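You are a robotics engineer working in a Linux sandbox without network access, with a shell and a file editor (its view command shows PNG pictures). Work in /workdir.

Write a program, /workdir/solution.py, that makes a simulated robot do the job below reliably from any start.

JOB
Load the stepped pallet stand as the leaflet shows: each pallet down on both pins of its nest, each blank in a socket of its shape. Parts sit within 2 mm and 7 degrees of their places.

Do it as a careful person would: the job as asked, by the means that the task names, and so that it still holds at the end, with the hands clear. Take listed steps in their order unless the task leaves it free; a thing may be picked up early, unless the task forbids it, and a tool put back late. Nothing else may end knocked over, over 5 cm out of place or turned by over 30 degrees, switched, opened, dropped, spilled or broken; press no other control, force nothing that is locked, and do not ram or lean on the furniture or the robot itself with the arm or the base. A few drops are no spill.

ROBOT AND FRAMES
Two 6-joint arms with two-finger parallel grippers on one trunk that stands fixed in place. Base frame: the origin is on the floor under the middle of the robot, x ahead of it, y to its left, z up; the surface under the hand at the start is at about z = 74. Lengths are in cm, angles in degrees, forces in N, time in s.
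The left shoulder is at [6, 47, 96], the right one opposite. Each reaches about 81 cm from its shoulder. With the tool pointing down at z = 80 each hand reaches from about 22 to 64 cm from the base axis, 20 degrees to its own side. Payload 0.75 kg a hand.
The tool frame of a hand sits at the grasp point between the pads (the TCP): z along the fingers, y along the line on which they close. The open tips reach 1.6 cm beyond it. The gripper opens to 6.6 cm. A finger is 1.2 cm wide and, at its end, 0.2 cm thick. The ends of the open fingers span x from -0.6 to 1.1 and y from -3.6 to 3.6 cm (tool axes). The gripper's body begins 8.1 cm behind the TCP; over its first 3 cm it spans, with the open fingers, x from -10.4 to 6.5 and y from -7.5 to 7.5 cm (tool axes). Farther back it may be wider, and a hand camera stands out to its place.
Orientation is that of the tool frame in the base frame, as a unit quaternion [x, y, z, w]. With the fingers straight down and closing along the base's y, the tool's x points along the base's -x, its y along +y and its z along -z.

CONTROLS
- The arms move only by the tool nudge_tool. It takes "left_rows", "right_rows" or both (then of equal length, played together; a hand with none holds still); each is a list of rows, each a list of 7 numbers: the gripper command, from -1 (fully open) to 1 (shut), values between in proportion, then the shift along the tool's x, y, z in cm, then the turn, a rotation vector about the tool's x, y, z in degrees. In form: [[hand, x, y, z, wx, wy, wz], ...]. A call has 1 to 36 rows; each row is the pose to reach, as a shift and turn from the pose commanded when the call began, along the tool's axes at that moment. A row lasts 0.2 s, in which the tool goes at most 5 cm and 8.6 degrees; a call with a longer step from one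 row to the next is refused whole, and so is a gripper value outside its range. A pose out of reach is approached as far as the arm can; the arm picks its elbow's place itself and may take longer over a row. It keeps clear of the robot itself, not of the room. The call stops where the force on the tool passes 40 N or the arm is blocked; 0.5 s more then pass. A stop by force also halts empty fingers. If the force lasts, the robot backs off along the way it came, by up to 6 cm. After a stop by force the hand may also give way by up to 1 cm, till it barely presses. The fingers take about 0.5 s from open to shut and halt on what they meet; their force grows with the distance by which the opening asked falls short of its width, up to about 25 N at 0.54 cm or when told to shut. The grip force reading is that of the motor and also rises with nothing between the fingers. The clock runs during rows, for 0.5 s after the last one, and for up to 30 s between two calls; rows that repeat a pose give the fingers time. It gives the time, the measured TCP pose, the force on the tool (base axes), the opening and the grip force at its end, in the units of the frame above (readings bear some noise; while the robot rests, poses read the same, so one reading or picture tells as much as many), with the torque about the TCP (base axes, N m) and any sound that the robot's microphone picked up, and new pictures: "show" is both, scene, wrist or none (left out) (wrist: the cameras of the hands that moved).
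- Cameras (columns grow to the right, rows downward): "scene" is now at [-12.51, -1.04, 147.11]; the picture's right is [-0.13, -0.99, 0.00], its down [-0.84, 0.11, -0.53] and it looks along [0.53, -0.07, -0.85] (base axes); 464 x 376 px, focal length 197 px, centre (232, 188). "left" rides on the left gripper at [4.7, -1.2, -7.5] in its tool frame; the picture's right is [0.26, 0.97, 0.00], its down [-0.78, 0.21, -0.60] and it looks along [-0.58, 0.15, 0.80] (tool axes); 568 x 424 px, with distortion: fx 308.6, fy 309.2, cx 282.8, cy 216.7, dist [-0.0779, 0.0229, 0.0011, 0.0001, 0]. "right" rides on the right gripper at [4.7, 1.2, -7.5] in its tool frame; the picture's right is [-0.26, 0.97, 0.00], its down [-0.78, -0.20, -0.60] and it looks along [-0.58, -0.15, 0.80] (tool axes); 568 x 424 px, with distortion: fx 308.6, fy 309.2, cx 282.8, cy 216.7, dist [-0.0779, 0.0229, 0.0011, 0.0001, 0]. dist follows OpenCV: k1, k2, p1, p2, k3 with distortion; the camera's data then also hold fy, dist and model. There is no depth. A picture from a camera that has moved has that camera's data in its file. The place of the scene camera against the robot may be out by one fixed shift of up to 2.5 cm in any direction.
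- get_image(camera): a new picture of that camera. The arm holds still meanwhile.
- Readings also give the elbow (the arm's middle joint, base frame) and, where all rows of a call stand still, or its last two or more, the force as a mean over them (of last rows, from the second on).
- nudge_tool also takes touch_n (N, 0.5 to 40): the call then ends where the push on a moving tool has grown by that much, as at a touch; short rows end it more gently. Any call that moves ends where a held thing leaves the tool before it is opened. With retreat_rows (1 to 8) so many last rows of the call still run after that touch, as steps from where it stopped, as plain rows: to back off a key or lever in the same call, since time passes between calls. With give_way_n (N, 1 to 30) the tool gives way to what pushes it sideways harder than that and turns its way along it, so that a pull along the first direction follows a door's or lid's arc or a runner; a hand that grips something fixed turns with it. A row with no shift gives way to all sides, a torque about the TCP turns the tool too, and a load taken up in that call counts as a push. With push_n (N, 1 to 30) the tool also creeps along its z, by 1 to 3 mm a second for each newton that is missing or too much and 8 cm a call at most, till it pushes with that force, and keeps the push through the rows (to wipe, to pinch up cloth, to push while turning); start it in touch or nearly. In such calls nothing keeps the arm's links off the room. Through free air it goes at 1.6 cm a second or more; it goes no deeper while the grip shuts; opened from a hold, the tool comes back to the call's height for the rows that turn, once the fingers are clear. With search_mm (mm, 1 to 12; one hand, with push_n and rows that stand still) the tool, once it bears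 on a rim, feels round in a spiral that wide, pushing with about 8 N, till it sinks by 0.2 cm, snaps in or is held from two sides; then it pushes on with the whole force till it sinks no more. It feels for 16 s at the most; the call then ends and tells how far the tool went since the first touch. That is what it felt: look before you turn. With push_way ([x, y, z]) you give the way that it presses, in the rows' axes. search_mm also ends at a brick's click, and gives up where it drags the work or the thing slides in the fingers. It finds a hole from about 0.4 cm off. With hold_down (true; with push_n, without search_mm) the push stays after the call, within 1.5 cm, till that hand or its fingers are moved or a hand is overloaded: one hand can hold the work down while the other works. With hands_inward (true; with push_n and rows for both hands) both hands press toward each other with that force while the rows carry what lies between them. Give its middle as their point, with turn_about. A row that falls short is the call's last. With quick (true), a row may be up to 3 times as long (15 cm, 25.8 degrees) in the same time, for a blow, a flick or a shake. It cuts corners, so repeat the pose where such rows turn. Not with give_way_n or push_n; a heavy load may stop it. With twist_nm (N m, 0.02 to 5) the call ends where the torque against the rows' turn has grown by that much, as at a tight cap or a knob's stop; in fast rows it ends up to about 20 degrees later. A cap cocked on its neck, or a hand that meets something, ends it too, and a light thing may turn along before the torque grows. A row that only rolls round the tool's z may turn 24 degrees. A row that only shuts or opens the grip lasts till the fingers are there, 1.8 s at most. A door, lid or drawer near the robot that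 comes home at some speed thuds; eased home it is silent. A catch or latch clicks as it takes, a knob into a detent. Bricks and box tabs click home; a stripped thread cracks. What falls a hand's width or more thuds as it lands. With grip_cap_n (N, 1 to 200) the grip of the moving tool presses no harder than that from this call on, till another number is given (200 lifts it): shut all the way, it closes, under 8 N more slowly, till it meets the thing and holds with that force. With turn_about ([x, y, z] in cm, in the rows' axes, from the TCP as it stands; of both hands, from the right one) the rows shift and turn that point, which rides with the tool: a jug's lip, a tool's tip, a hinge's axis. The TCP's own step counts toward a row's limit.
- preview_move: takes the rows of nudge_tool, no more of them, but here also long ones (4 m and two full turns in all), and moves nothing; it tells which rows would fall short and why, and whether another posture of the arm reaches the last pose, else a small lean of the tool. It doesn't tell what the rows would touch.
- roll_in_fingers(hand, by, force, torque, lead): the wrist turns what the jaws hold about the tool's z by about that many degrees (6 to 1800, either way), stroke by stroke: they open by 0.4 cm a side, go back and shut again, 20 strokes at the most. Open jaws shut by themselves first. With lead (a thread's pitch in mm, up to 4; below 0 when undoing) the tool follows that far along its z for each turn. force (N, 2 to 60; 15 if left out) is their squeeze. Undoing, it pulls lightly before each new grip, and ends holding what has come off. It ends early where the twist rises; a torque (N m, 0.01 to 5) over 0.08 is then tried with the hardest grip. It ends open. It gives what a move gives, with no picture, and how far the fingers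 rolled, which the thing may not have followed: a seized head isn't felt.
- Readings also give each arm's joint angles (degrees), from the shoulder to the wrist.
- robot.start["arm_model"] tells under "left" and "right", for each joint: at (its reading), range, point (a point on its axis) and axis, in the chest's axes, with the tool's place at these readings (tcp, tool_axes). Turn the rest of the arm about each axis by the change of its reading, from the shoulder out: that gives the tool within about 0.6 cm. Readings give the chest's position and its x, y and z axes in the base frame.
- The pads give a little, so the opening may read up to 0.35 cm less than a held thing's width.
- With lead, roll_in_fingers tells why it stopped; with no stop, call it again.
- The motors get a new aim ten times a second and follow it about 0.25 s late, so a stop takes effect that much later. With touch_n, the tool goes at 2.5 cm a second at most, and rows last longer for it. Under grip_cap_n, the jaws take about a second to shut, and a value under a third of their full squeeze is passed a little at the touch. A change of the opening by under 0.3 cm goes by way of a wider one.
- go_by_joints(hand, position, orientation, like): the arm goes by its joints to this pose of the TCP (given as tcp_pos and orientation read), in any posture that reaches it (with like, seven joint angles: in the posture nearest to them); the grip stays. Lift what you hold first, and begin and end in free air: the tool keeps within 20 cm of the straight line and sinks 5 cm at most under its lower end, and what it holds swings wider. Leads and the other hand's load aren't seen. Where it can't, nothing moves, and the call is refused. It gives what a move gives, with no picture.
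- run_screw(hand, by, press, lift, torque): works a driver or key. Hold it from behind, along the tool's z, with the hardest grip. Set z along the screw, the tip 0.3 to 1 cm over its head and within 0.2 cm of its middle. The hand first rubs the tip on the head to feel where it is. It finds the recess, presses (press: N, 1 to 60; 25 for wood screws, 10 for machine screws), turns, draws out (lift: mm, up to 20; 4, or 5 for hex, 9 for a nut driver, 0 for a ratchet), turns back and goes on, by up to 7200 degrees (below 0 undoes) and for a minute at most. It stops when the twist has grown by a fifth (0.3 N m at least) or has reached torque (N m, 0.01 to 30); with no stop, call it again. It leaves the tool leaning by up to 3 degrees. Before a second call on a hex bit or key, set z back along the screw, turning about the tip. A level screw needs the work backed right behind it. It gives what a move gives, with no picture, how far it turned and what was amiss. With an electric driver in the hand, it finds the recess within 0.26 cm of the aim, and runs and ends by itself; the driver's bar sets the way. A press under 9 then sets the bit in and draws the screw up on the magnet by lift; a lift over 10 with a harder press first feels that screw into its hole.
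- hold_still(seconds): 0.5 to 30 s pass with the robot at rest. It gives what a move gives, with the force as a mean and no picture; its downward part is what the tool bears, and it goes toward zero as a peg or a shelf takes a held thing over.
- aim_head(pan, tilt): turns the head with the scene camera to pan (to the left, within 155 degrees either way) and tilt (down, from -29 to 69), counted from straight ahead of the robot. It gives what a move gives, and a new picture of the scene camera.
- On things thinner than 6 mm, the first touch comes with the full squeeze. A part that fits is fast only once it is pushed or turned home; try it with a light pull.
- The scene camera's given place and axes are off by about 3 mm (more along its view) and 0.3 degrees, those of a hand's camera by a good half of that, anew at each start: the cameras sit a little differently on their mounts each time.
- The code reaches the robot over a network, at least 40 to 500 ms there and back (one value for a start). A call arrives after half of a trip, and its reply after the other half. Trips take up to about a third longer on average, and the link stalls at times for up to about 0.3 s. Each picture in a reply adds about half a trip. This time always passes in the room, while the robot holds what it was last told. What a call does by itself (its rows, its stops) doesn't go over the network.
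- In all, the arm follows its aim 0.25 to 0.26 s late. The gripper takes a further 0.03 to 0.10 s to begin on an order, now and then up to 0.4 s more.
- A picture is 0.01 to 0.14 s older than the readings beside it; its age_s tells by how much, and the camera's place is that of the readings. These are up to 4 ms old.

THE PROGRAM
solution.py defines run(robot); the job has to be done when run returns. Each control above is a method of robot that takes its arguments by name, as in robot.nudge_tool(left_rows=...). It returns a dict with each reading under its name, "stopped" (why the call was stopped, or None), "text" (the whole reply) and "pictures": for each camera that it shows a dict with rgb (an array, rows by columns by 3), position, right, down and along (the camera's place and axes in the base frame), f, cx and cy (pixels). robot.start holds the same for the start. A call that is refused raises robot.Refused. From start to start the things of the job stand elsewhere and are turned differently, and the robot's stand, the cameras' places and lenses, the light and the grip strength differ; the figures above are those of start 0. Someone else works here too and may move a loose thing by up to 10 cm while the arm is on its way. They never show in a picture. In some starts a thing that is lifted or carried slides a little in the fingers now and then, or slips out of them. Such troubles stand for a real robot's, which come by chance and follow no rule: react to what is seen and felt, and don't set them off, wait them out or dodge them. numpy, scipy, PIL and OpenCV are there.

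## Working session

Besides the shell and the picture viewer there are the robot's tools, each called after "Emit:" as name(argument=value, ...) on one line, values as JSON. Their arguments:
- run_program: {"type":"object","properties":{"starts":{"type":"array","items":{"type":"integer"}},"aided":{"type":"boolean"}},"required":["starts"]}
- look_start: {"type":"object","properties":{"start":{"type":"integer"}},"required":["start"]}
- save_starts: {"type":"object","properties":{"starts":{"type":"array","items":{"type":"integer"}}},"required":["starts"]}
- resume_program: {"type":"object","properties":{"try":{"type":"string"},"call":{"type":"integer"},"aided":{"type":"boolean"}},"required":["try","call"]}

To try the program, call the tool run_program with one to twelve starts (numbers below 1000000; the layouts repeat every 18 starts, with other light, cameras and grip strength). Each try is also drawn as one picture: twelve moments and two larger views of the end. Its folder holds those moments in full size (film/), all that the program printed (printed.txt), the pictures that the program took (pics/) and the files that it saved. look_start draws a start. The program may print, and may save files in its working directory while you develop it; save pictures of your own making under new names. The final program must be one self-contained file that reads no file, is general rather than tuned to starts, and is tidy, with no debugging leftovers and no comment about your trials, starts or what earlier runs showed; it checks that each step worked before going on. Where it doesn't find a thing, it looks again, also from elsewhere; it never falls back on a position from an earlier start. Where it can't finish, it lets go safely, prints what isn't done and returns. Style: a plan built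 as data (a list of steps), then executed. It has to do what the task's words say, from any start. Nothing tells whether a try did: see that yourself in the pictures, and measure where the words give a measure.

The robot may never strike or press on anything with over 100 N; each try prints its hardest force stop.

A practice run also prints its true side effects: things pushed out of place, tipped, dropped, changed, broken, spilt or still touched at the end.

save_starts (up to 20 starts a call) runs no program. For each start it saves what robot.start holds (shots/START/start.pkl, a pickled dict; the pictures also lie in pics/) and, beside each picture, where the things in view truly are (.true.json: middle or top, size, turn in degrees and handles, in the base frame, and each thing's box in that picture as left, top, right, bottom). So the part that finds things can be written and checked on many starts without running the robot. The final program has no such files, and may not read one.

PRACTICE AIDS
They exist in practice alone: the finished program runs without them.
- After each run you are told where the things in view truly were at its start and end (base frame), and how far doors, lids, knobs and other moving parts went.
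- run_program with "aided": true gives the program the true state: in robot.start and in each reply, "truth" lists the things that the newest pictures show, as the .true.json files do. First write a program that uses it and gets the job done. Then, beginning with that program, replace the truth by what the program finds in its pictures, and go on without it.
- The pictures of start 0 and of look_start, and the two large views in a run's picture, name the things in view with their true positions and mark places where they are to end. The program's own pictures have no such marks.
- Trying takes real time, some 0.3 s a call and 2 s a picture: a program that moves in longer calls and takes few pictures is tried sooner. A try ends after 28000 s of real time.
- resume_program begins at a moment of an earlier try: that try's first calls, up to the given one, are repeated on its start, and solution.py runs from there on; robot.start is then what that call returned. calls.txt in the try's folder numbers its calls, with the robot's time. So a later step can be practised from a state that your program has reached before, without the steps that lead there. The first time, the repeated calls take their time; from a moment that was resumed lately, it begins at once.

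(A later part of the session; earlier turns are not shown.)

Emit:
run_program(starts=[3001,3002,3003,3004,3005,3006,3007,3008,3009,3010,3011,3012])

```text
start 3001: the program ran to its end; ended at 899 s after 505 calls; force stops 0; side effects: none; picture: runs/026_start3001/film.png
truly, at the start (base frame, cm): blue pallet middle [22.7, 1.0, 75.2], turned -111.0 degrees; small aluminium block middle [30.8, -70.9, 76.1], turned -99.0 degrees; red pallet middle [25.1, -9.9, 75.2], turned -92.0 degrees; round brass blank middle [37.3, -71.0, 76.1], turned 64.0 degrees; green pallet middle [42.5, 4.9, 75.2], turned 88.0 degrees; hexagon steel blank middle [59.3, -39.8, 75.7], turned 114.0 degrees; green pallet middle [36.7, 16.0, 75.2], turned -66.0 degrees; hexagon steel blank middle [31.7, -84.2, 75.7], turned -146.0 degrees; blue pallet middle [31.0, 1.3, 75.2], turned -1.0 degrees; red pallet middle [39.8, -5.6, 75.2], turned -77.0 degrees; round brass blank middle [42.5, -78.6, 75.7], turned -57.0 degrees; red pallet middle [55.5, -18.0, 75.2], turned -15.0 degrees; round brass blank middle [33.3, -49.0, 75.7], turned -101.0 degrees; green pallet middle [50.5, 13.6, 75.2], turned 13.0 degrees; hexagon steel blank middle [42.2, -63.9, 76.1], turned 102.0 degrees; blue pallet middle [52.9, -4.8, 75.2], turned -136.0 degrees
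truly, at the end (base frame, cm): blue pallet middle [45.7, -40.0, 84.8], turned 90.0 degrees; small aluminium block middle [45.7, -40.0, 86.5], turned 91.0 degrees; red pallet middle [45.7, -20.0, 84.8], turned 90.0 degrees; round brass blank middle [37.5, -40.0, 83.5], turned 61.0 degrees; green pallet middle [45.7, -30.0, 84.8], turned -90.0 degrees; hexagon steel blank middle [29.3, -40.0, 80.5], turned 90.0 degrees; green pallet middle [37.5, -20.0, 81.8], turned -90.0 degrees; hexagon steel blank middle [45.8, -30.0, 86.5], turned -150.0 degrees; blue pallet middle [37.5, -30.0, 81.8], turned -90.0 degrees; small aluminium block middle [29.3, -20.0, 80.5], turned -90.0 degrees; red pallet middle [37.5, -40.0, 81.8], turned -90.0 degrees; round brass blank middle [45.7, -20.0, 86.5], turned -57.0 degrees; red pallet middle [29.3, -30.0, 78.8], turned -90.0 degrees; round brass blank middle [29.3, -29.9, 80.5], turned -72.0 degrees; green pallet middle [29.3, -40.0, 78.8], turned -90.0 degrees; hexagon steel blank middle [37.5, -20.0, 83.5], turned 90.0 degrees
The stand is loaded.

start 3002: the program ran to its end; ended at 1137 s after 601 calls; force stops 0; side effects: none; picture: runs/026_start3002/film.png
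truly, at the start (base frame, cm): blue pallet middle [63.3, 34.8, 75.2], turned -166.0 degrees; small aluminium block middle [47.1, -46.1, 76.1], turned 143.0 degrees; red pallet middle [36.9, 9.2, 75.2], turned -177.0 degrees; round brass blank middle [65.5, -20.4, 75.7], turned -106.0 degrees; green pallet middle [32.1, 23.2, 75.2], turned 141.0 degrees; hexagon steel blank middle [36.7, -45.2, 76.1], turned 43.0 degrees; green pallet middle [42.8, 37.8, 75.2], turned -120.0 degrees; hexagon steel blank middle [38.9, -51.5, 76.1], turned 31.0 degrees; blue pallet middle [46.9, 9.6, 75.2], turned -171.0 degrees; red pallet middle [41.9, 18.8, 75.2], turned -64.0 degrees; round brass blank middle [36.0, -34.4, 75.9], turned -8.0 degrees; red pallet middle [60.6, 6.8, 75.2], turned -36.0 degrees; round brass blank middle [50.9, -51.7, 76.1], turned -119.0 degrees; green pallet middle [60.8, 25.8, 75.2], turned -106.0 degrees; hexagon steel blank middle [54.5, -62.5, 75.7], turned -22.0 degrees; blue pallet middle [56.7, 16.8, 75.2], turned -95.0 degrees
truly, at the end (base frame, cm): blue pallet middle [47.5, -15.0, 81.8], turned 91.0 degrees; small aluminium block middle [55.7, -25.0, 86.5], turned 90.0 degrees; red pallet middle [55.7, -5.0, 84.8], turned 90.0 degrees; round brass blank middle [47.5, -25.0, 83.5], turned -77.0 degrees; green pallet middle [55.7, -15.0, 84.8], turned 90.0 degrees; hexagon steel blank middle [55.7, -15.0, 86.5], turned -150.0 degrees; green pallet middle [47.5, -5.0, 81.8], turned 90.0 degrees; hexagon steel blank middle [47.5, -5.0, 83.5], turned -149.0 degrees; blue pallet middle [55.7, -25.0, 84.8], turned -90.0 degrees; small aluminium block middle [39.3, -5.0, 80.5], turned -90.0 degrees; red pallet middle [47.5, -25.0, 81.8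], turned -90.0 degrees; round brass blank middle [39.3, -15.0, 80.5], turned 0.0 degrees; red pallet middle [39.3, -15.0, 78.8], turned -90.0 degrees; round brass blank middle [55.7, -5.0, 86.5], turned 150.0 degrees; green pallet middle [39.3, -25.0, 78.8], turned 90.0 degrees; hexagon steel blank middle [39.3, -25.0, 80.5], turned -30.0 degrees
The stand is loaded.

start 3003: the program ran to its end; ended at 1192 s after 574 calls; force stops 0; side effects: none; picture: runs/026_start3003/film.png
truly, at the start (base frame, cm): blue pallet middle [25.6, 18.2, 75.2], turned -98.0 degrees; small aluminium block middle [64.6, -22.5, 75.7], turned 64.0 degrees; red pallet middle [26.0, 6.8, 75.2], turned -80.0 degrees; round brass blank middle [42.4, -55.5, 76.1], turned 87.0 degrees; green pallet middle [40.5, 5.6, 75.2], turned -14.0 degrees; hexagon steel blank middle [44.9, -47.4, 76.1], turned -33.0 degrees; green pallet middle [33.0, 26.9, 75.2], turned -108.0 degrees; hexagon steel blank middle [24.8, -39.0, 76.1], turned 161.0 degrees; blue pallet middle [47.8, 15.9, 75.2], turned -80.0 degrees; small aluminium block middle [62.6, -30.6, 75.7], turned 150.0 degrees; red pallet middle [35.4, 35.6, 75.2], turned -73.0 degrees; round brass blank middle [43.4, -62.2, 75.7], turned -97.0 degrees; red pallet middle [51.0, 7.5, 75.2], turned 91.0 degrees; round brass blank middle [60.6, -47.3, 75.7], turned -124.0 degrees; green pallet middle [61.8, 7.2, 75.2], turned 129.0 degrees; hexagon steel blank middle [52.9, -54.1, 75.7], turned -23.0 degrees
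truly, at the end (base frame, cm): blue pallet middle [42.5, -15.0, 81.8], turned 90.0 degrees; small aluminium block middle [34.3, -5.0, 80.5], turned -90.0 degrees; red pallet middle [50.7, -5.0, 84.8], turned 90.0 degrees; round brass blank middle [34.3, -15.0, 80.5], turned 85.0 degrees; green pallet middle [50.7, -15.0, 84.8], turned -90.0 degrees; hexagon steel blank middle [42.5, -5.0, 83.5], turned -30.0 degrees; green pallet middle [42.5, -5.0, 81.8], turned 90.0 degrees; hexagon steel blank middle [34.3, -25.0, 80.5], turned 151.0 degrees; blue pallet middle [50.7, -25.0, 84.8], turned -90.0 degrees; small aluminium block middle [42.5, -15.0, 83.5], turned 90.0 degrees; red pallet middle [42.5, -25.0, 81.8], turned -90.0 degrees; round brass blank middle [50.8, -5.0, 86.5], turned 168.0 degrees; red pallet middle [34.3, -15.0, 78.8], turned 90.0 degrees; round brass blank middle [42.5, -25.0, 83.5], turned -121.0 degrees; green pallet middle [34.3, -25.0, 78.8], turned 90.0 degrees; hexagon steel blank middle [50.7, -15.0, 86.5], turned -29.0 degrees
The stand is loaded.

start 3004: the program ran to its end; ended at 1112 s after 534 calls; force stops 0; side effects: none; picture: runs/026_start3004/film.png
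truly, at the start (base frame, cm): blue pallet middle [26.3, -0.5, 75.2], turned -80.0 degrees; small aluminium block middle [25.9, -60.9, 76.1], turned -142.0 degrees; red pallet middle [36.1, -9.3, 75.2], turned 81.0 degrees; round brass blank middle [46.4, -71.2, 76.1], turned 54.0 degrees; green pallet middle [48.3, -7.9, 75.2], turned -18.0 degrees; hexagon steel blank middle [53.7, -40.6, 75.7], turned 12.0 degrees; green pallet middle [24.9, 9.0, 75.2], turned 48.0 degrees; hexagon steel blank middle [22.6, -76.6, 75.7], turned 94.0 degrees; blue pallet middle [37.0, -0.2, 75.2], turned -61.0 degrees; small aluminium block middle [42.8, -48.9, 75.7], turned -43.0 degrees; red pallet middle [53.0, 1.4, 75.2], turned -109.0 degrees; round brass blank middle [58.9, -40.7, 75.7], turned 26.0 degrees; red pallet middle [58.1, -22.3, 75.2], turned 86.0 degrees; round brass blank middle [35.7, -68.5, 76.1], turned 93.0 degrees; green pallet middle [49.3, 14.8, 75.2], turned -172.0 degrees; hexagon steel blank middle [58.5, -49.4, 75.7], turned 34.0 degrees
truly, at the end (base frame, cm): blue pallet middle [45.7, -40.0, 84.8], turned 90.0 degrees; small aluminium block middle [29.3, -20.0, 80.5], turned 90.0 degrees; red pallet middle [45.7, -20.0, 84.8], turned -90.0 degrees; round brass blank middle [29.4, -30.0, 80.5], turned 52.0 degrees; green pallet middle [45.7, -30.0, 84.8], turned -90.0 degrees; hexagon steel blank middle [29.3, -40.0, 80.5], turned 31.0 degrees; green pallet middle [37.5, -20.0, 81.8], turned -90.0 degrees; hexagon steel blank middle [37.5, -20.0, 83.5], turned 150.0 degrees; blue pallet middle [37.5, -30.0, 81.8], turned -90.0 degrees; small aluminium block middle [37.5, -30.0, 83.5], turned -90.0 degrees; red pallet middle [29.3, -30.0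, 78.8], turned 90.0 degrees; round brass blank middle [37.6, -40.0, 83.5], turned 25.0 degrees; red pallet middle [37.5, -40.0, 81.8], turned 90.0 degrees; round brass blank middle [45.7, -19.9, 86.5], turned 91.0 degrees; green pallet middle [29.3, -40.0, 78.8], turned 90.0 degrees; hexagon steel blank middle [45.7, -30.0, 86.5], turned 30.0 degrees
The stand is loaded.

start 3005: the program ran to its end; ended at 991 s after 543 calls; force stops 0; side effects: none; picture: runs/026_start3005/film.png
truly, at the start (base frame, cm): blue pallet middle [54.2, -1.6, 75.2], turned 4.0 degrees; small aluminium block middle [44.2, -60.2, 76.1], turned 179.0 degrees; red pallet middle [31.4, -9.8, 75.2], turned -67.0 degrees; round brass blank middle [63.0, -73.1, 75.7], turned 31.0 degrees; green pallet middle [30.9, 10.9, 75.2], turned -88.0 degrees; hexagon steel blank middle [49.3, -79.3, 75.7], turned 127.0 degrees; green pallet middle [45.4, 7.7, 75.2], turned -95.0 degrees; hexagon steel blank middle [37.4, -55.5, 76.1], turned 134.0 degrees; blue pallet middle [40.0, 0.6, 75.2], turned -83.0 degrees; small aluminium block middle [38.0, -78.0, 75.7], turned 161.0 degrees; red pallet middle [44.0, -10.0, 75.2], turned -83.0 degrees; round brass blank middle [64.0, -58.1, 75.7], turned -32.0 degrees; red pallet middle [51.2, 20.3, 75.2], turned 156.0 degrees; round brass blank middle [65.2, -52.1, 75.7], turned -14.0 degrees; green pallet middle [56.4, 10.5, 75.2], turned 87.0 degrees; hexagon steel blank middle [29.9, -42.8, 75.7], turned 29.0 degrees
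truly, at the end (base frame, cm): blue pallet middle [39.3, -20.0, 78.8], turned -90.0 degrees; small aluminium block middle [55.6, -40.0, 86.5], turned 90.0 degrees; red pallet middle [55.7, -20.0, 84.8], turned -90.0 degrees; round brass blank middle [39.3, -30.0, 80.5], turned 30.0 degrees; green pallet middle [55.7, -30.0, 84.8], turned -90.0 degrees; hexagon steel blank middle [55.7, -30.0, 86.5], turned 90.0 degrees; green pallet middle [47.5, -20.0, 81.8], turned -90.0 degrees; hexagon steel blank middle [39.3, -39.9, 80.5], turned 90.0 degrees; blue pallet middle [55.7, -40.0, 84.8], turned 90.0 degrees; small aluminium block middle [47.6, -30.0, 83.5], turned 90.0 degrees; red pallet middle [47.5, -40.0, 81.8], turned -91.0 degrees; round brass blank middle [55.8, -20.0, 86.5], turned 13.0 degrees; red pallet middle [39.3, -30.0, 78.8], turned 90.0 degrees; round brass blank middle [47.5, -40.0, 83.5], turned -10.0 degrees; green pallet middle [39.3, -40.0, 78.8], turned -90.0 degrees; hexagon steel blank middle [47.5, -20.0, 83.5], turned -30.0 degrees
The stand is loaded.

start 3006: the program ran to its end; ended at 868 s after 515 calls; force stops 0; side effects: none; picture: runs/026_start3006/film.png
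truly, at the start (base frame, cm): blue pallet middle [28.8, -2.8, 75.2], turned -103.0 degrees; small aluminium block middle [68.4, -58.8, 75.7], turned 47.0 degrees; red pallet middle [26.7, -13.5, 75.2], turned -78.0 degrees; round brass blank middle [60.7, -56.0, 75.7], turned 29.0 degrees; green pallet middle [30.7, 10.7, 75.2], turned -89.0 degrees; hexagon steel blank middle [57.4, -74.6, 75.7], turned 29.0 degrees; green pallet middle [42.5, 16.5, 75.2], turned -153.0 degrees; hexagon steel blank middle [41.2, -66.5, 76.1], turned -78.0 degrees; blue pallet middle [43.0, 2.3, 75.2], turned -72.0 degrees; small aluminium block middle [39.8, -86.0, 75.7], turned 153.0 degrees; red pallet middle [44.0, -12.0, 75.2], turned 144.0 degrees; round brass blank middle [61.6, -43.8, 75.7], turned 109.0 degrees; red pallet middle [65.3, -30.2, 75.2], turned -15.0 degrees; round brass blank middle [30.1, -84.6, 75.7], turned 149.0 degrees; green pallet middle [53.2, 7.2, 75.2], turned -107.0 degrees; hexagon steel blank middle [25.0, -48.6, 75.7], turned 175.0 degrees
truly, at the end (base frame, cm): blue pallet middle [50.7, -45.0, 84.8], turned 90.0 degrees; small aluminium block middle [34.3, -25.0, 80.5], turned -90.0 degrees; red pallet middle [50.7, -25.0, 84.8], turned -90.0 degrees; round brass blank middle [42.5, -45.0, 83.5], turned 30.0 degrees; green pallet middle [50.7, -35.0, 84.8], turned -90.0 degrees; hexagon steel blank middle [42.5, -25.0, 83.5], turned -30.0 degrees; green pallet middle [42.5, -25.0, 81.8], turned 90.0 degrees; hexagon steel blank middle [50.7, -35.0, 86.5], turned -89.0 degrees; blue pallet middle [42.5, -35.0, 81.8], turned 90.0 degrees; small aluminium block middle [50.7, -45.0, 86.5], turned -90.0 degrees; red pallet middle [42.5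, -45.0, 81.8], turned 90.0 degrees; round brass blank middle [34.3, -35.0, 80.5], turned 124.0 degrees; red pallet middle [34.3, -35.0, 78.8], turned -90.0 degrees; round brass blank middle [50.7, -25.0, 86.5], turned 162.0 degrees; green pallet middle [34.3, -45.0, 78.8], turned 90.0 degrees; hexagon steel blank middle [34.3, -45.0, 80.5], turned -150.0 degrees
The stand is loaded.

start 3007: the program ran to its end; ended at 1235 s after 564 calls; force stops 0; side effects: none; picture: runs/026_start3007/film.png
truly, at the start (base frame, cm): blue pallet middle [35.1, -8.4, 75.2], turned -113.0 degrees; small aluminium block middle [56.6, -38.8, 75.7], turned -161.0 degrees; red pallet middle [36.0, -19.9, 75.2], turned 154.0 degrees; round brass blank middle [35.1, -58.5, 75.7], turned -14.0 degrees; green pallet middle [27.0, 4.8, 75.2], turned -4.0 degrees; green pallet middle [37.9, 4.7, 75.2], turned -137.0 degrees; hexagon steel blank middle [38.1, -75.0, 76.1], turned -156.0 degrees; blue pallet middle [47.5, 4.7, 75.2], turned 13.0 degrees; small aluminium block middle [34.5, -87.4, 75.7], turned -5.0 degrees; red pallet middle [44.9, -9.0, 75.2], turned 167.0 degrees; red pallet middle [47.9, -18.0, 75.2], turned 75.0 degrees; round brass blank middle [55.6, -67.6, 75.7], turned 59.0 degrees; green pallet middle [23.6, -16.1, 75.2], turned -5.0 degrees; hexagon steel blank middle [38.0, -65.8, 76.1], turned 166.0 degrees; blue pallet middle [57.4, -30.2, 75.2], turned -118.0 degrees; small aluminium block middle [30.6, -68.2, 76.1], turned 78.0 degrees
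truly, at the end (base frame, cm): blue pallet middle [37.5, -40.0, 81.8], turned 90.0 degrees; small aluminium block middle [29.3, -30.0, 80.5], turned 90.0 degrees; red pallet middle [37.5, -50.0, 81.8], turned -90.0 degrees; round brass blank middle [29.3, -40.0, 80.5], turned -12.0 degrees; green pallet middle [37.5, -30.0, 81.8], turned -90.0 degrees; hexagon steel blank middle [29.3, -50.0, 80.5], turned 150.0 degrees; green pallet middle [45.7, -40.0, 84.8], turned -90.0 degrees; hexagon steel blank middle [37.5, -30.0, 83.5], turned 151.0 degrees; blue pallet middle [29.3, -30.0, 78.8], turned -90.0 degrees; small aluminium block middle [37.6, -40.0, 83.5], turned -90.0 degrees; red pallet middle [45.7, -30.0, 84.8], turned 90.0 degrees; round brass blank middle [45.8, -30.0, 86.5], turned 114.0 degrees; red pallet middle [29.3, -40.0, 78.8], turned -90.0 degrees; round brass blank middle [37.5, -50.1, 83.5], turned 57.0 degrees; green pallet middle [29.3, -50.0, 78.8], turned 90.0 degrees; hexagon steel blank middle [45.7, -40.0, 86.5], turned 150.0 degrees
The stand is loaded.

start 3008: the program ran to its end; ended at 1294 s after 603 calls; force stops 0; side effects: none; picture: runs/026_start3008/film.png
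truly, at the start (base frame, cm): blue pallet middle [24.5, 13.0, 75.2], turned -103.0 degrees; small aluminium block middle [58.5, -19.8, 75.7], turned 126.0 degrees; red pallet middle [36.0, 7.8, 75.2], turned -103.0 degrees; round brass blank middle [29.3, -65.0, 75.7], turned -156.0 degrees; green pallet middle [28.3, 28.5, 75.2], turned 20.0 degrees; hexagon steel blank middle [56.0, -46.8, 75.7], turned 136.0 degrees; green pallet middle [54.1, 34.2, 75.2], turned -18.0 degrees; blue pallet middle [35.1, 18.2, 75.2], turned 4.0 degrees; red pallet middle [55.9, -11.2, 75.2], turned -132.0 degrees; round brass blank middle [41.7, -54.7, 76.1], turned -58.0 degrees; red pallet middle [53.5, 5.0, 75.2], turned 57.0 degrees; round brass blank middle [41.3, -32.8, 75.7], turned 29.0 degrees; green pallet middle [41.0, 29.1, 75.2], turned 123.0 degrees; hexagon steel blank middle [32.9, -42.0, 76.1], turned 7.0 degrees; blue pallet middle [46.2, 14.3, 75.2], turned 121.0 degrees; small aluminium block middle [52.0, -53.3, 75.7], turned 89.0 degrees
truly, at the end (base frame, cm): blue pallet middle [45.7, -25.0, 84.8], turned 90.0 degrees; small aluminium block middle [29.3, -5.0, 80.5], turned 89.0 degrees; red pallet middle [37.5, -25.0, 81.8], turned -90.0 degrees; round brass blank middle [45.8, -5.0, 86.5], turned -114.0 degrees; green pallet middle [45.7, -15.0, 84.8], turned -90.0 degrees; hexagon steel blank middle [45.7, -15.0, 86.5], turned 90.0 degrees; green pallet middle [29.3, -25.0, 78.8], turned 90.0 degrees; hexagon steel blank middle [29.3, -25.0, 80.5], turned 150.0 degrees; blue pallet middle [29.3, -5.0, 78.8], turned -90.0 degrees; small aluminium block middle [37.5, -15.0, 83.5], turned 90.0 degrees; red pallet middle [45.7, -5.0, 84.8], turned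 -90.0 degrees; round brass blank middle [37.6, -25.0, 83.5], turned -60.0 degrees; red pallet middle [29.3, -15.0, 78.8], turned 90.0 degrees; round brass blank middle [29.3, -15.1, 80.5], turned 27.0 degrees; green pallet middle [37.5, -5.0, 81.8], turned -90.0 degrees; hexagon steel blank middle [37.5, -5.0, 83.5], turned -29.0 degrees
The stand is loaded.

start 3009: the program ran to its end; ended at 943 s after 553 calls; force stops 0; side effects: none; picture: runs/026_start3009/film.png
truly, at the start (base frame, cm): blue pallet middle [29.5, 2.5, 75.2], turned -70.0 degrees; small aluminium block middle [36.1, -69.0, 76.1], turned 119.0 degrees; red pallet middle [31.4, -5.9, 75.2], turned -95.0 degrees; round brass blank middle [56.7, -41.0, 75.7], turned 129.0 degrees; green pallet middle [26.6, 14.3, 75.2], turned -105.0 degrees; hexagon steel blank middle [36.4, -63.3, 76.1], turned 44.0 degrees; green pallet middle [37.4, 13.4, 75.2], turned -175.0 degrees; hexagon steel blank middle [36.3, -48.3, 75.7], turned -119.0 degrees; blue pallet middle [43.3, 1.6, 75.2], turned 178.0 degrees; small aluminium block middle [58.5, -48.4, 75.7], turned -13.0 degrees; red pallet middle [55.6, -27.1, 75.2], turned 147.0 degrees; round brass blank middle [41.0, -52.8, 76.1], turned 2.0 degrees; red pallet middle [56.1, -5.6, 75.2], turned 172.0 degrees; round brass blank middle [38.8, -78.6, 75.7], turned -116.0 degrees; green pallet middle [45.9, 17.5, 75.2], turned -150.0 degrees; hexagon steel blank middle [22.3, -47.6, 75.7], turned -75.0 degrees
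truly, at the end (base frame, cm): blue pallet middle [45.7, -40.0, 84.8], turned 90.0 degrees; small aluminium block middle [37.6, -30.0, 83.5], turned 90.0 degrees; red pallet middle [45.7, -20.0, 84.8], turned 90.0 degrees; round brass blank middle [37.5, -40.0, 83.5], turned 121.0 degrees; green pallet middle [37.5, -20.0, 81.8], turned 90.0 degrees; hexagon steel blank middle [45.7, -30.0, 86.5], turned 30.0 degrees; green pallet middle [45.7, -30.0, 84.8], turned -90.0 degrees; hexagon steel blank middle [37.5, -20.0, 83.5], turned -150.0 degrees; blue pallet middle [37.5, -30.0, 81.8], turned 90.0 degrees; small aluminium block middle [45.7, -40.0, 86.5], turned -89.0 degrees; red pallet middle [29.3, -30.0, 78.8], turned -90.0 degrees; round brass blank middle [29.3, -30.0, 80.5], turned 0.0 degrees; red pallet middle [37.5, -40.0, 81.8], turned -90.0 degrees; round brass blank middle [45.8, -20.0, 86.5], turned -121.0 degrees; green pallet middle [29.3, -40.0, 78.8], turned 90.0 degrees; hexagon steel blank middle [29.3, -40.0, 80.5], turned -90.0 degrees
The stand is loaded.

start 3010: the program ran to its end; ended at 1042 s after 556 calls; force stops 0; side effects: none; picture: runs/026_start3010/film.png
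truly, at the start (base frame, cm): blue pallet middle [29.0, 21.7, 75.2], turned -28.0 degrees; small aluminium block middle [42.4, -76.8, 75.7], turned -146.0 degrees; red pallet middle [22.2, -11.7, 75.2], turned -77.0 degrees; round brass blank middle [42.4, -68.9, 76.1], turned 138.0 degrees; green pallet middle [24.6, 0.9, 75.2], turned -174.0 degrees; hexagon steel blank middle [32.9, -49.2, 75.7], turned -138.0 degrees; green pallet middle [39.7, 12.0, 75.2], turned 59.0 degrees; hexagon steel blank middle [33.6, -82.6, 75.7], turned -47.0 degrees; blue pallet middle [37.6, -3.0, 75.2], turned 123.0 degrees; small aluminium block middle [38.5, -61.2, 76.1], turned 158.0 degrees; red pallet middle [35.8, -11.2, 75.2], turned 83.0 degrees; round brass blank middle [55.2, -40.1, 75.7], turned 106.0 degrees; red pallet middle [54.6, -10.9, 75.2], turned 137.0 degrees; round brass blank middle [36.1, -55.5, 76.1], turned -12.0 degrees; green pallet middle [50.4, 14.7, 75.2], turned 165.0 degrees; hexagon steel blank middle [57.2, -49.8, 75.7], turned -158.0 degrees
truly, at the end (base frame, cm): blue pallet middle [29.3, -20.0, 78.8], turned -90.0 degrees; small aluminium block middle [29.3, -20.0, 80.5], turned 90.0 degrees; red pallet middle [37.5, -40.0, 81.8], turned 90.0 degrees; round brass blank middle [37.5, -40.0, 83.5], turned 133.0 degrees; green pallet middle [45.7, -30.0, 84.8], turned 90.0 degrees; hexagon steel blank middle [29.3, -40.0, 80.5], turned -150.0 degrees; green pallet middle [29.3, -40.0, 78.8], turned -90.0 degrees; hexagon steel blank middle [37.6, -20.0, 83.5], turned -90.0 degrees; blue pallet middle [45.7, -40.0, 84.8], turned 90.0 degrees; small aluminium block middle [45.7, -40.0, 86.5], turned 90.0 degrees; red pallet middle [29.3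, -30.0, 78.8], turned 90.0 degrees; round brass blank middle [29.4, -30.0, 80.5], turned 100.0 degrees; red pallet middle [45.7, -20.0, 84.8], turned 90.0 degrees; round brass blank middle [45.7, -20.0, 86.5], turned -12.0 degrees; green pallet middle [37.5, -20.0, 81.8], turned 90.0 degrees; hexagon steel blank middle [45.7, -30.0, 86.5], turned -150.0 degrees
The stand is loaded.

start 3011: the program ran to its end; ended at 1060 s after 526 calls; force stops 0; side effects: none; picture: runs/026_start3011/film.png
truly, at the start (base frame, cm): blue pallet middle [26.2, 0.2, 75.2], turned -5.0 degrees; small aluminium block middle [45.0, -65.2, 76.1], turned -25.0 degrees; red pallet middle [29.3, -10.1, 75.2], turned -85.0 degrees; round brass blank middle [58.9, -60.1, 75.7], turned -48.0 degrees; green pallet middle [47.6, 16.2, 75.2], turned 142.0 degrees; green pallet middle [35.6, 0.9, 75.2], turned -52.0 degrees; hexagon steel blank middle [47.6, -56.2, 76.1], turned -104.0 degrees; blue pallet middle [40.0, -10.0, 75.2], turned -109.0 degrees; small aluminium block middle [49.3, -86.8, 75.7], turned -88.0 degrees; red pallet middle [61.3, -23.1, 75.2], turned -150.0 degrees; round brass blank middle [60.0, -66.2, 75.7], turned 63.0 degrees; red pallet middle [60.5, -12.5, 75.2], turned 92.0 degrees; round brass blank middle [67.4, -68.2, 75.7], turned 120.0 degrees; green pallet middle [51.7, -0.9, 75.2], turned 6.0 degrees; hexagon steel blank middle [47.9, -71.1, 76.1], turned 176.0 degrees; blue pallet middle [48.2, -16.2, 75.2], turned 180.0 degrees
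truly, at the end (base frame, cm): blue pallet middle [34.3, -25.0, 78.8], turned -90.0 degrees; small aluminium block middle [50.7, -45.0, 86.5], turned -90.0 degrees; red pallet middle [42.5, -45.0, 81.8], turned -90.0 degrees; round brass blank middle [50.8, -25.0, 86.5], turned -46.0 degrees; green pallet middle [34.3, -45.0, 78.8], turned 90.0 degrees; hexagon steel blank middle [50.7, -35.0, 86.5], turned 151.0 degrees; green pallet middle [50.7, -35.0, 84.8], turned 90.0 degrees; hexagon steel blank middle [34.3, -45.0, 80.5], turned -90.0 degrees; blue pallet middle [50.7, -45.0, 84.8], turned 90.0 degrees; small aluminium block middle [42.5, -35.0, 83.5], turned -90.0 degrees; red pallet middle [50.7, -25.0, 84.8], turned 90.0 degrees; round brass blank middle [42.5, -45.0, 83.5], turned 65.0 degrees; red pallet middle [34.3, -35.0, 78.8], turned 90.0 degrees; round brass blank middle [34.4, -35.0, 80.5], turned 121.0 degrees; green pallet middle [42.5, -25.0, 81.8], turned -90.0 degrees; hexagon steel blank middle [42.5, -25.0, 83.5], turned 150.0 degrees
The stand is loaded.

start 3012: the program ran to its end; ended at 1046 s after 579 calls; force stops 0; side effects: none; picture: runs/026_start3012/film.png
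truly, at the start (base frame, cm): blue pallet middle [23.0, 1.9, 75.2], turned 69.0 degrees; small aluminium block middle [53.9, -52.1, 75.7], turned 147.0 degrees; red pallet middle [21.8, -9.6, 75.2], turned -106.0 degrees; round brass blank middle [59.0, -52.5, 75.7], turned -114.0 degrees; green pallet middle [24.8, 18.6, 75.2], turned 167.0 degrees; hexagon steel blank middle [53.1, -74.9, 75.7], turned -25.0 degrees; green pallet middle [50.0, 15.5, 75.2], turned -62.0 degrees; blue pallet middle [52.4, 4.4, 75.2], turned 162.0 degrees; small aluminium block middle [42.6, -61.6, 76.1], turned -113.0 degrees; red pallet middle [35.3, -5.1, 75.2], turned 38.0 degrees; round brass blank middle [28.7, -61.7, 76.1], turned -112.0 degrees; red pallet middle [57.6, -21.9, 75.2], turned 58.0 degrees; green pallet middle [55.4, -8.4, 75.2], turned -164.0 degrees; hexagon steel blank middle [51.2, -69.6, 75.7], turned 104.0 degrees; blue pallet middle [39.8, 10.8, 75.2], turned 35.0 degrees; small aluminium block middle [33.9, -56.6, 76.1], turned -30.0 degrees
truly, at the end (base frame, cm): blue pallet middle [45.7, -40.0, 84.8], turned -90.0 degrees; small aluminium block middle [45.7, -40.0, 86.5], turned 90.0 degrees; red pallet middle [29.3, -30.0, 78.8], turned 90.0 degrees; round brass blank middle [45.7, -20.0, 86.5], turned -116.0 degrees; green pallet middle [29.3, -40.0, 78.8], turned 90.0 degrees; hexagon steel blank middle [45.7, -30.0, 86.5], turned -30.0 degrees; green pallet middle [37.5, -20.0, 81.8], turned -90.0 degrees; hexagon steel blank middle [29.3, -40.0, 80.5], turned 90.0 degrees; blue pallet middle [37.5, -30.0, 81.8], turned 90.0 degrees; small aluminium block middle [29.4, -20.0, 80.5], turned 90.0 degrees; red pallet middle [45.7, -20.0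, 84.8], turned -90.0 degrees; round brass blank middle [29.3, -29.9, 80.5], turned -119.0 degrees; red pallet middle [37.5, -40.0, 81.8], turned 90.0 degrees; round brass blank middle [37.5, -40.0, 83.5], turned 33.0 degrees; green pallet middle [45.7, -30.0, 84.8], turned 90.0 degrees; hexagon steel blank middle [37.5, -20.0, 83.5], turned 90.0 degrees
The stand is loaded.
```

```bash
cd /workdir; cat dev/ends.py; python3 dev/ends.py 026; cmp solution.py /tmp/solution_026.py && echo same; head -5 runs/026_start3001/calls.txt; for d in runs/026_*; do echo $d $(grep -ci "stop\|empty\|left the" $d/calls.txt); done; ls runs/026_start3001 runs/026_start3001/film; ls runs/026_start3001/pics | tail -4
```

```text
# for each try of a run, the one of its last pictures that shows most of the stand
from lib import *
ims=[];lab=[]
for d in sorted(glob.glob('runs/%s_start*/'%sys.argv[1])):
    best=None
    for f in sorted(glob.glob(d+'pics/*t.png'),key=lambda f:int(os.path.basename(f).split('_')[0]))[-5:]:
        rgb=cv2.imread(f)[...,::-1];v=View({**json.load(open(f[:-3]+'json')),'rgb':rgb});m=colour_masks(v)
        sc=[sorted([len(b) for b in blobs(widened(m[c],3),60)]+[0]*3)[-3] for c in('red','green','blue')]
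        s=min(sc)+.5*sc[2]+.02*sum(sc)
        if best is None or s>best[0]: best=s,rgb,f
    ims.append(np.ascontiguousarray(best[1]));lab.append(d.split('start')[1][:-1])
mont(ims,'/tmp/m.png',3,.9,lab)
same
1 4.3 s nudge_tool
2 7.1 s nudge_tool
3 7.2 s get_image
4 10.7 s nudge_tool
5 10.8 s get_image
runs/026_start3001 0
runs/026_start3002 0
runs/026_start3003 0
runs/026_start3004 0
runs/026_start3005 0
runs/026_start3006 0
runs/026_start3007 0
runs/026_start3008 0
runs/026_start3009 0
runs/026_start3010 0
runs/026_start3011 0
runs/026_start3012 0
runs/026_start3001:
calls.txt
film
film.png
pics
printed.txt
solution.py

runs/026_start3001/film:
00_0s.png
01_27s.png
02_70s.png
03_126s.png
04_161s.png
05_213s.png
06_269s.png
07_344s.png
08_427s.png
09_603s.png
10_747s.png
11_899s.png
549_right.json
549_right.png
551_right.json
551_right.png
```

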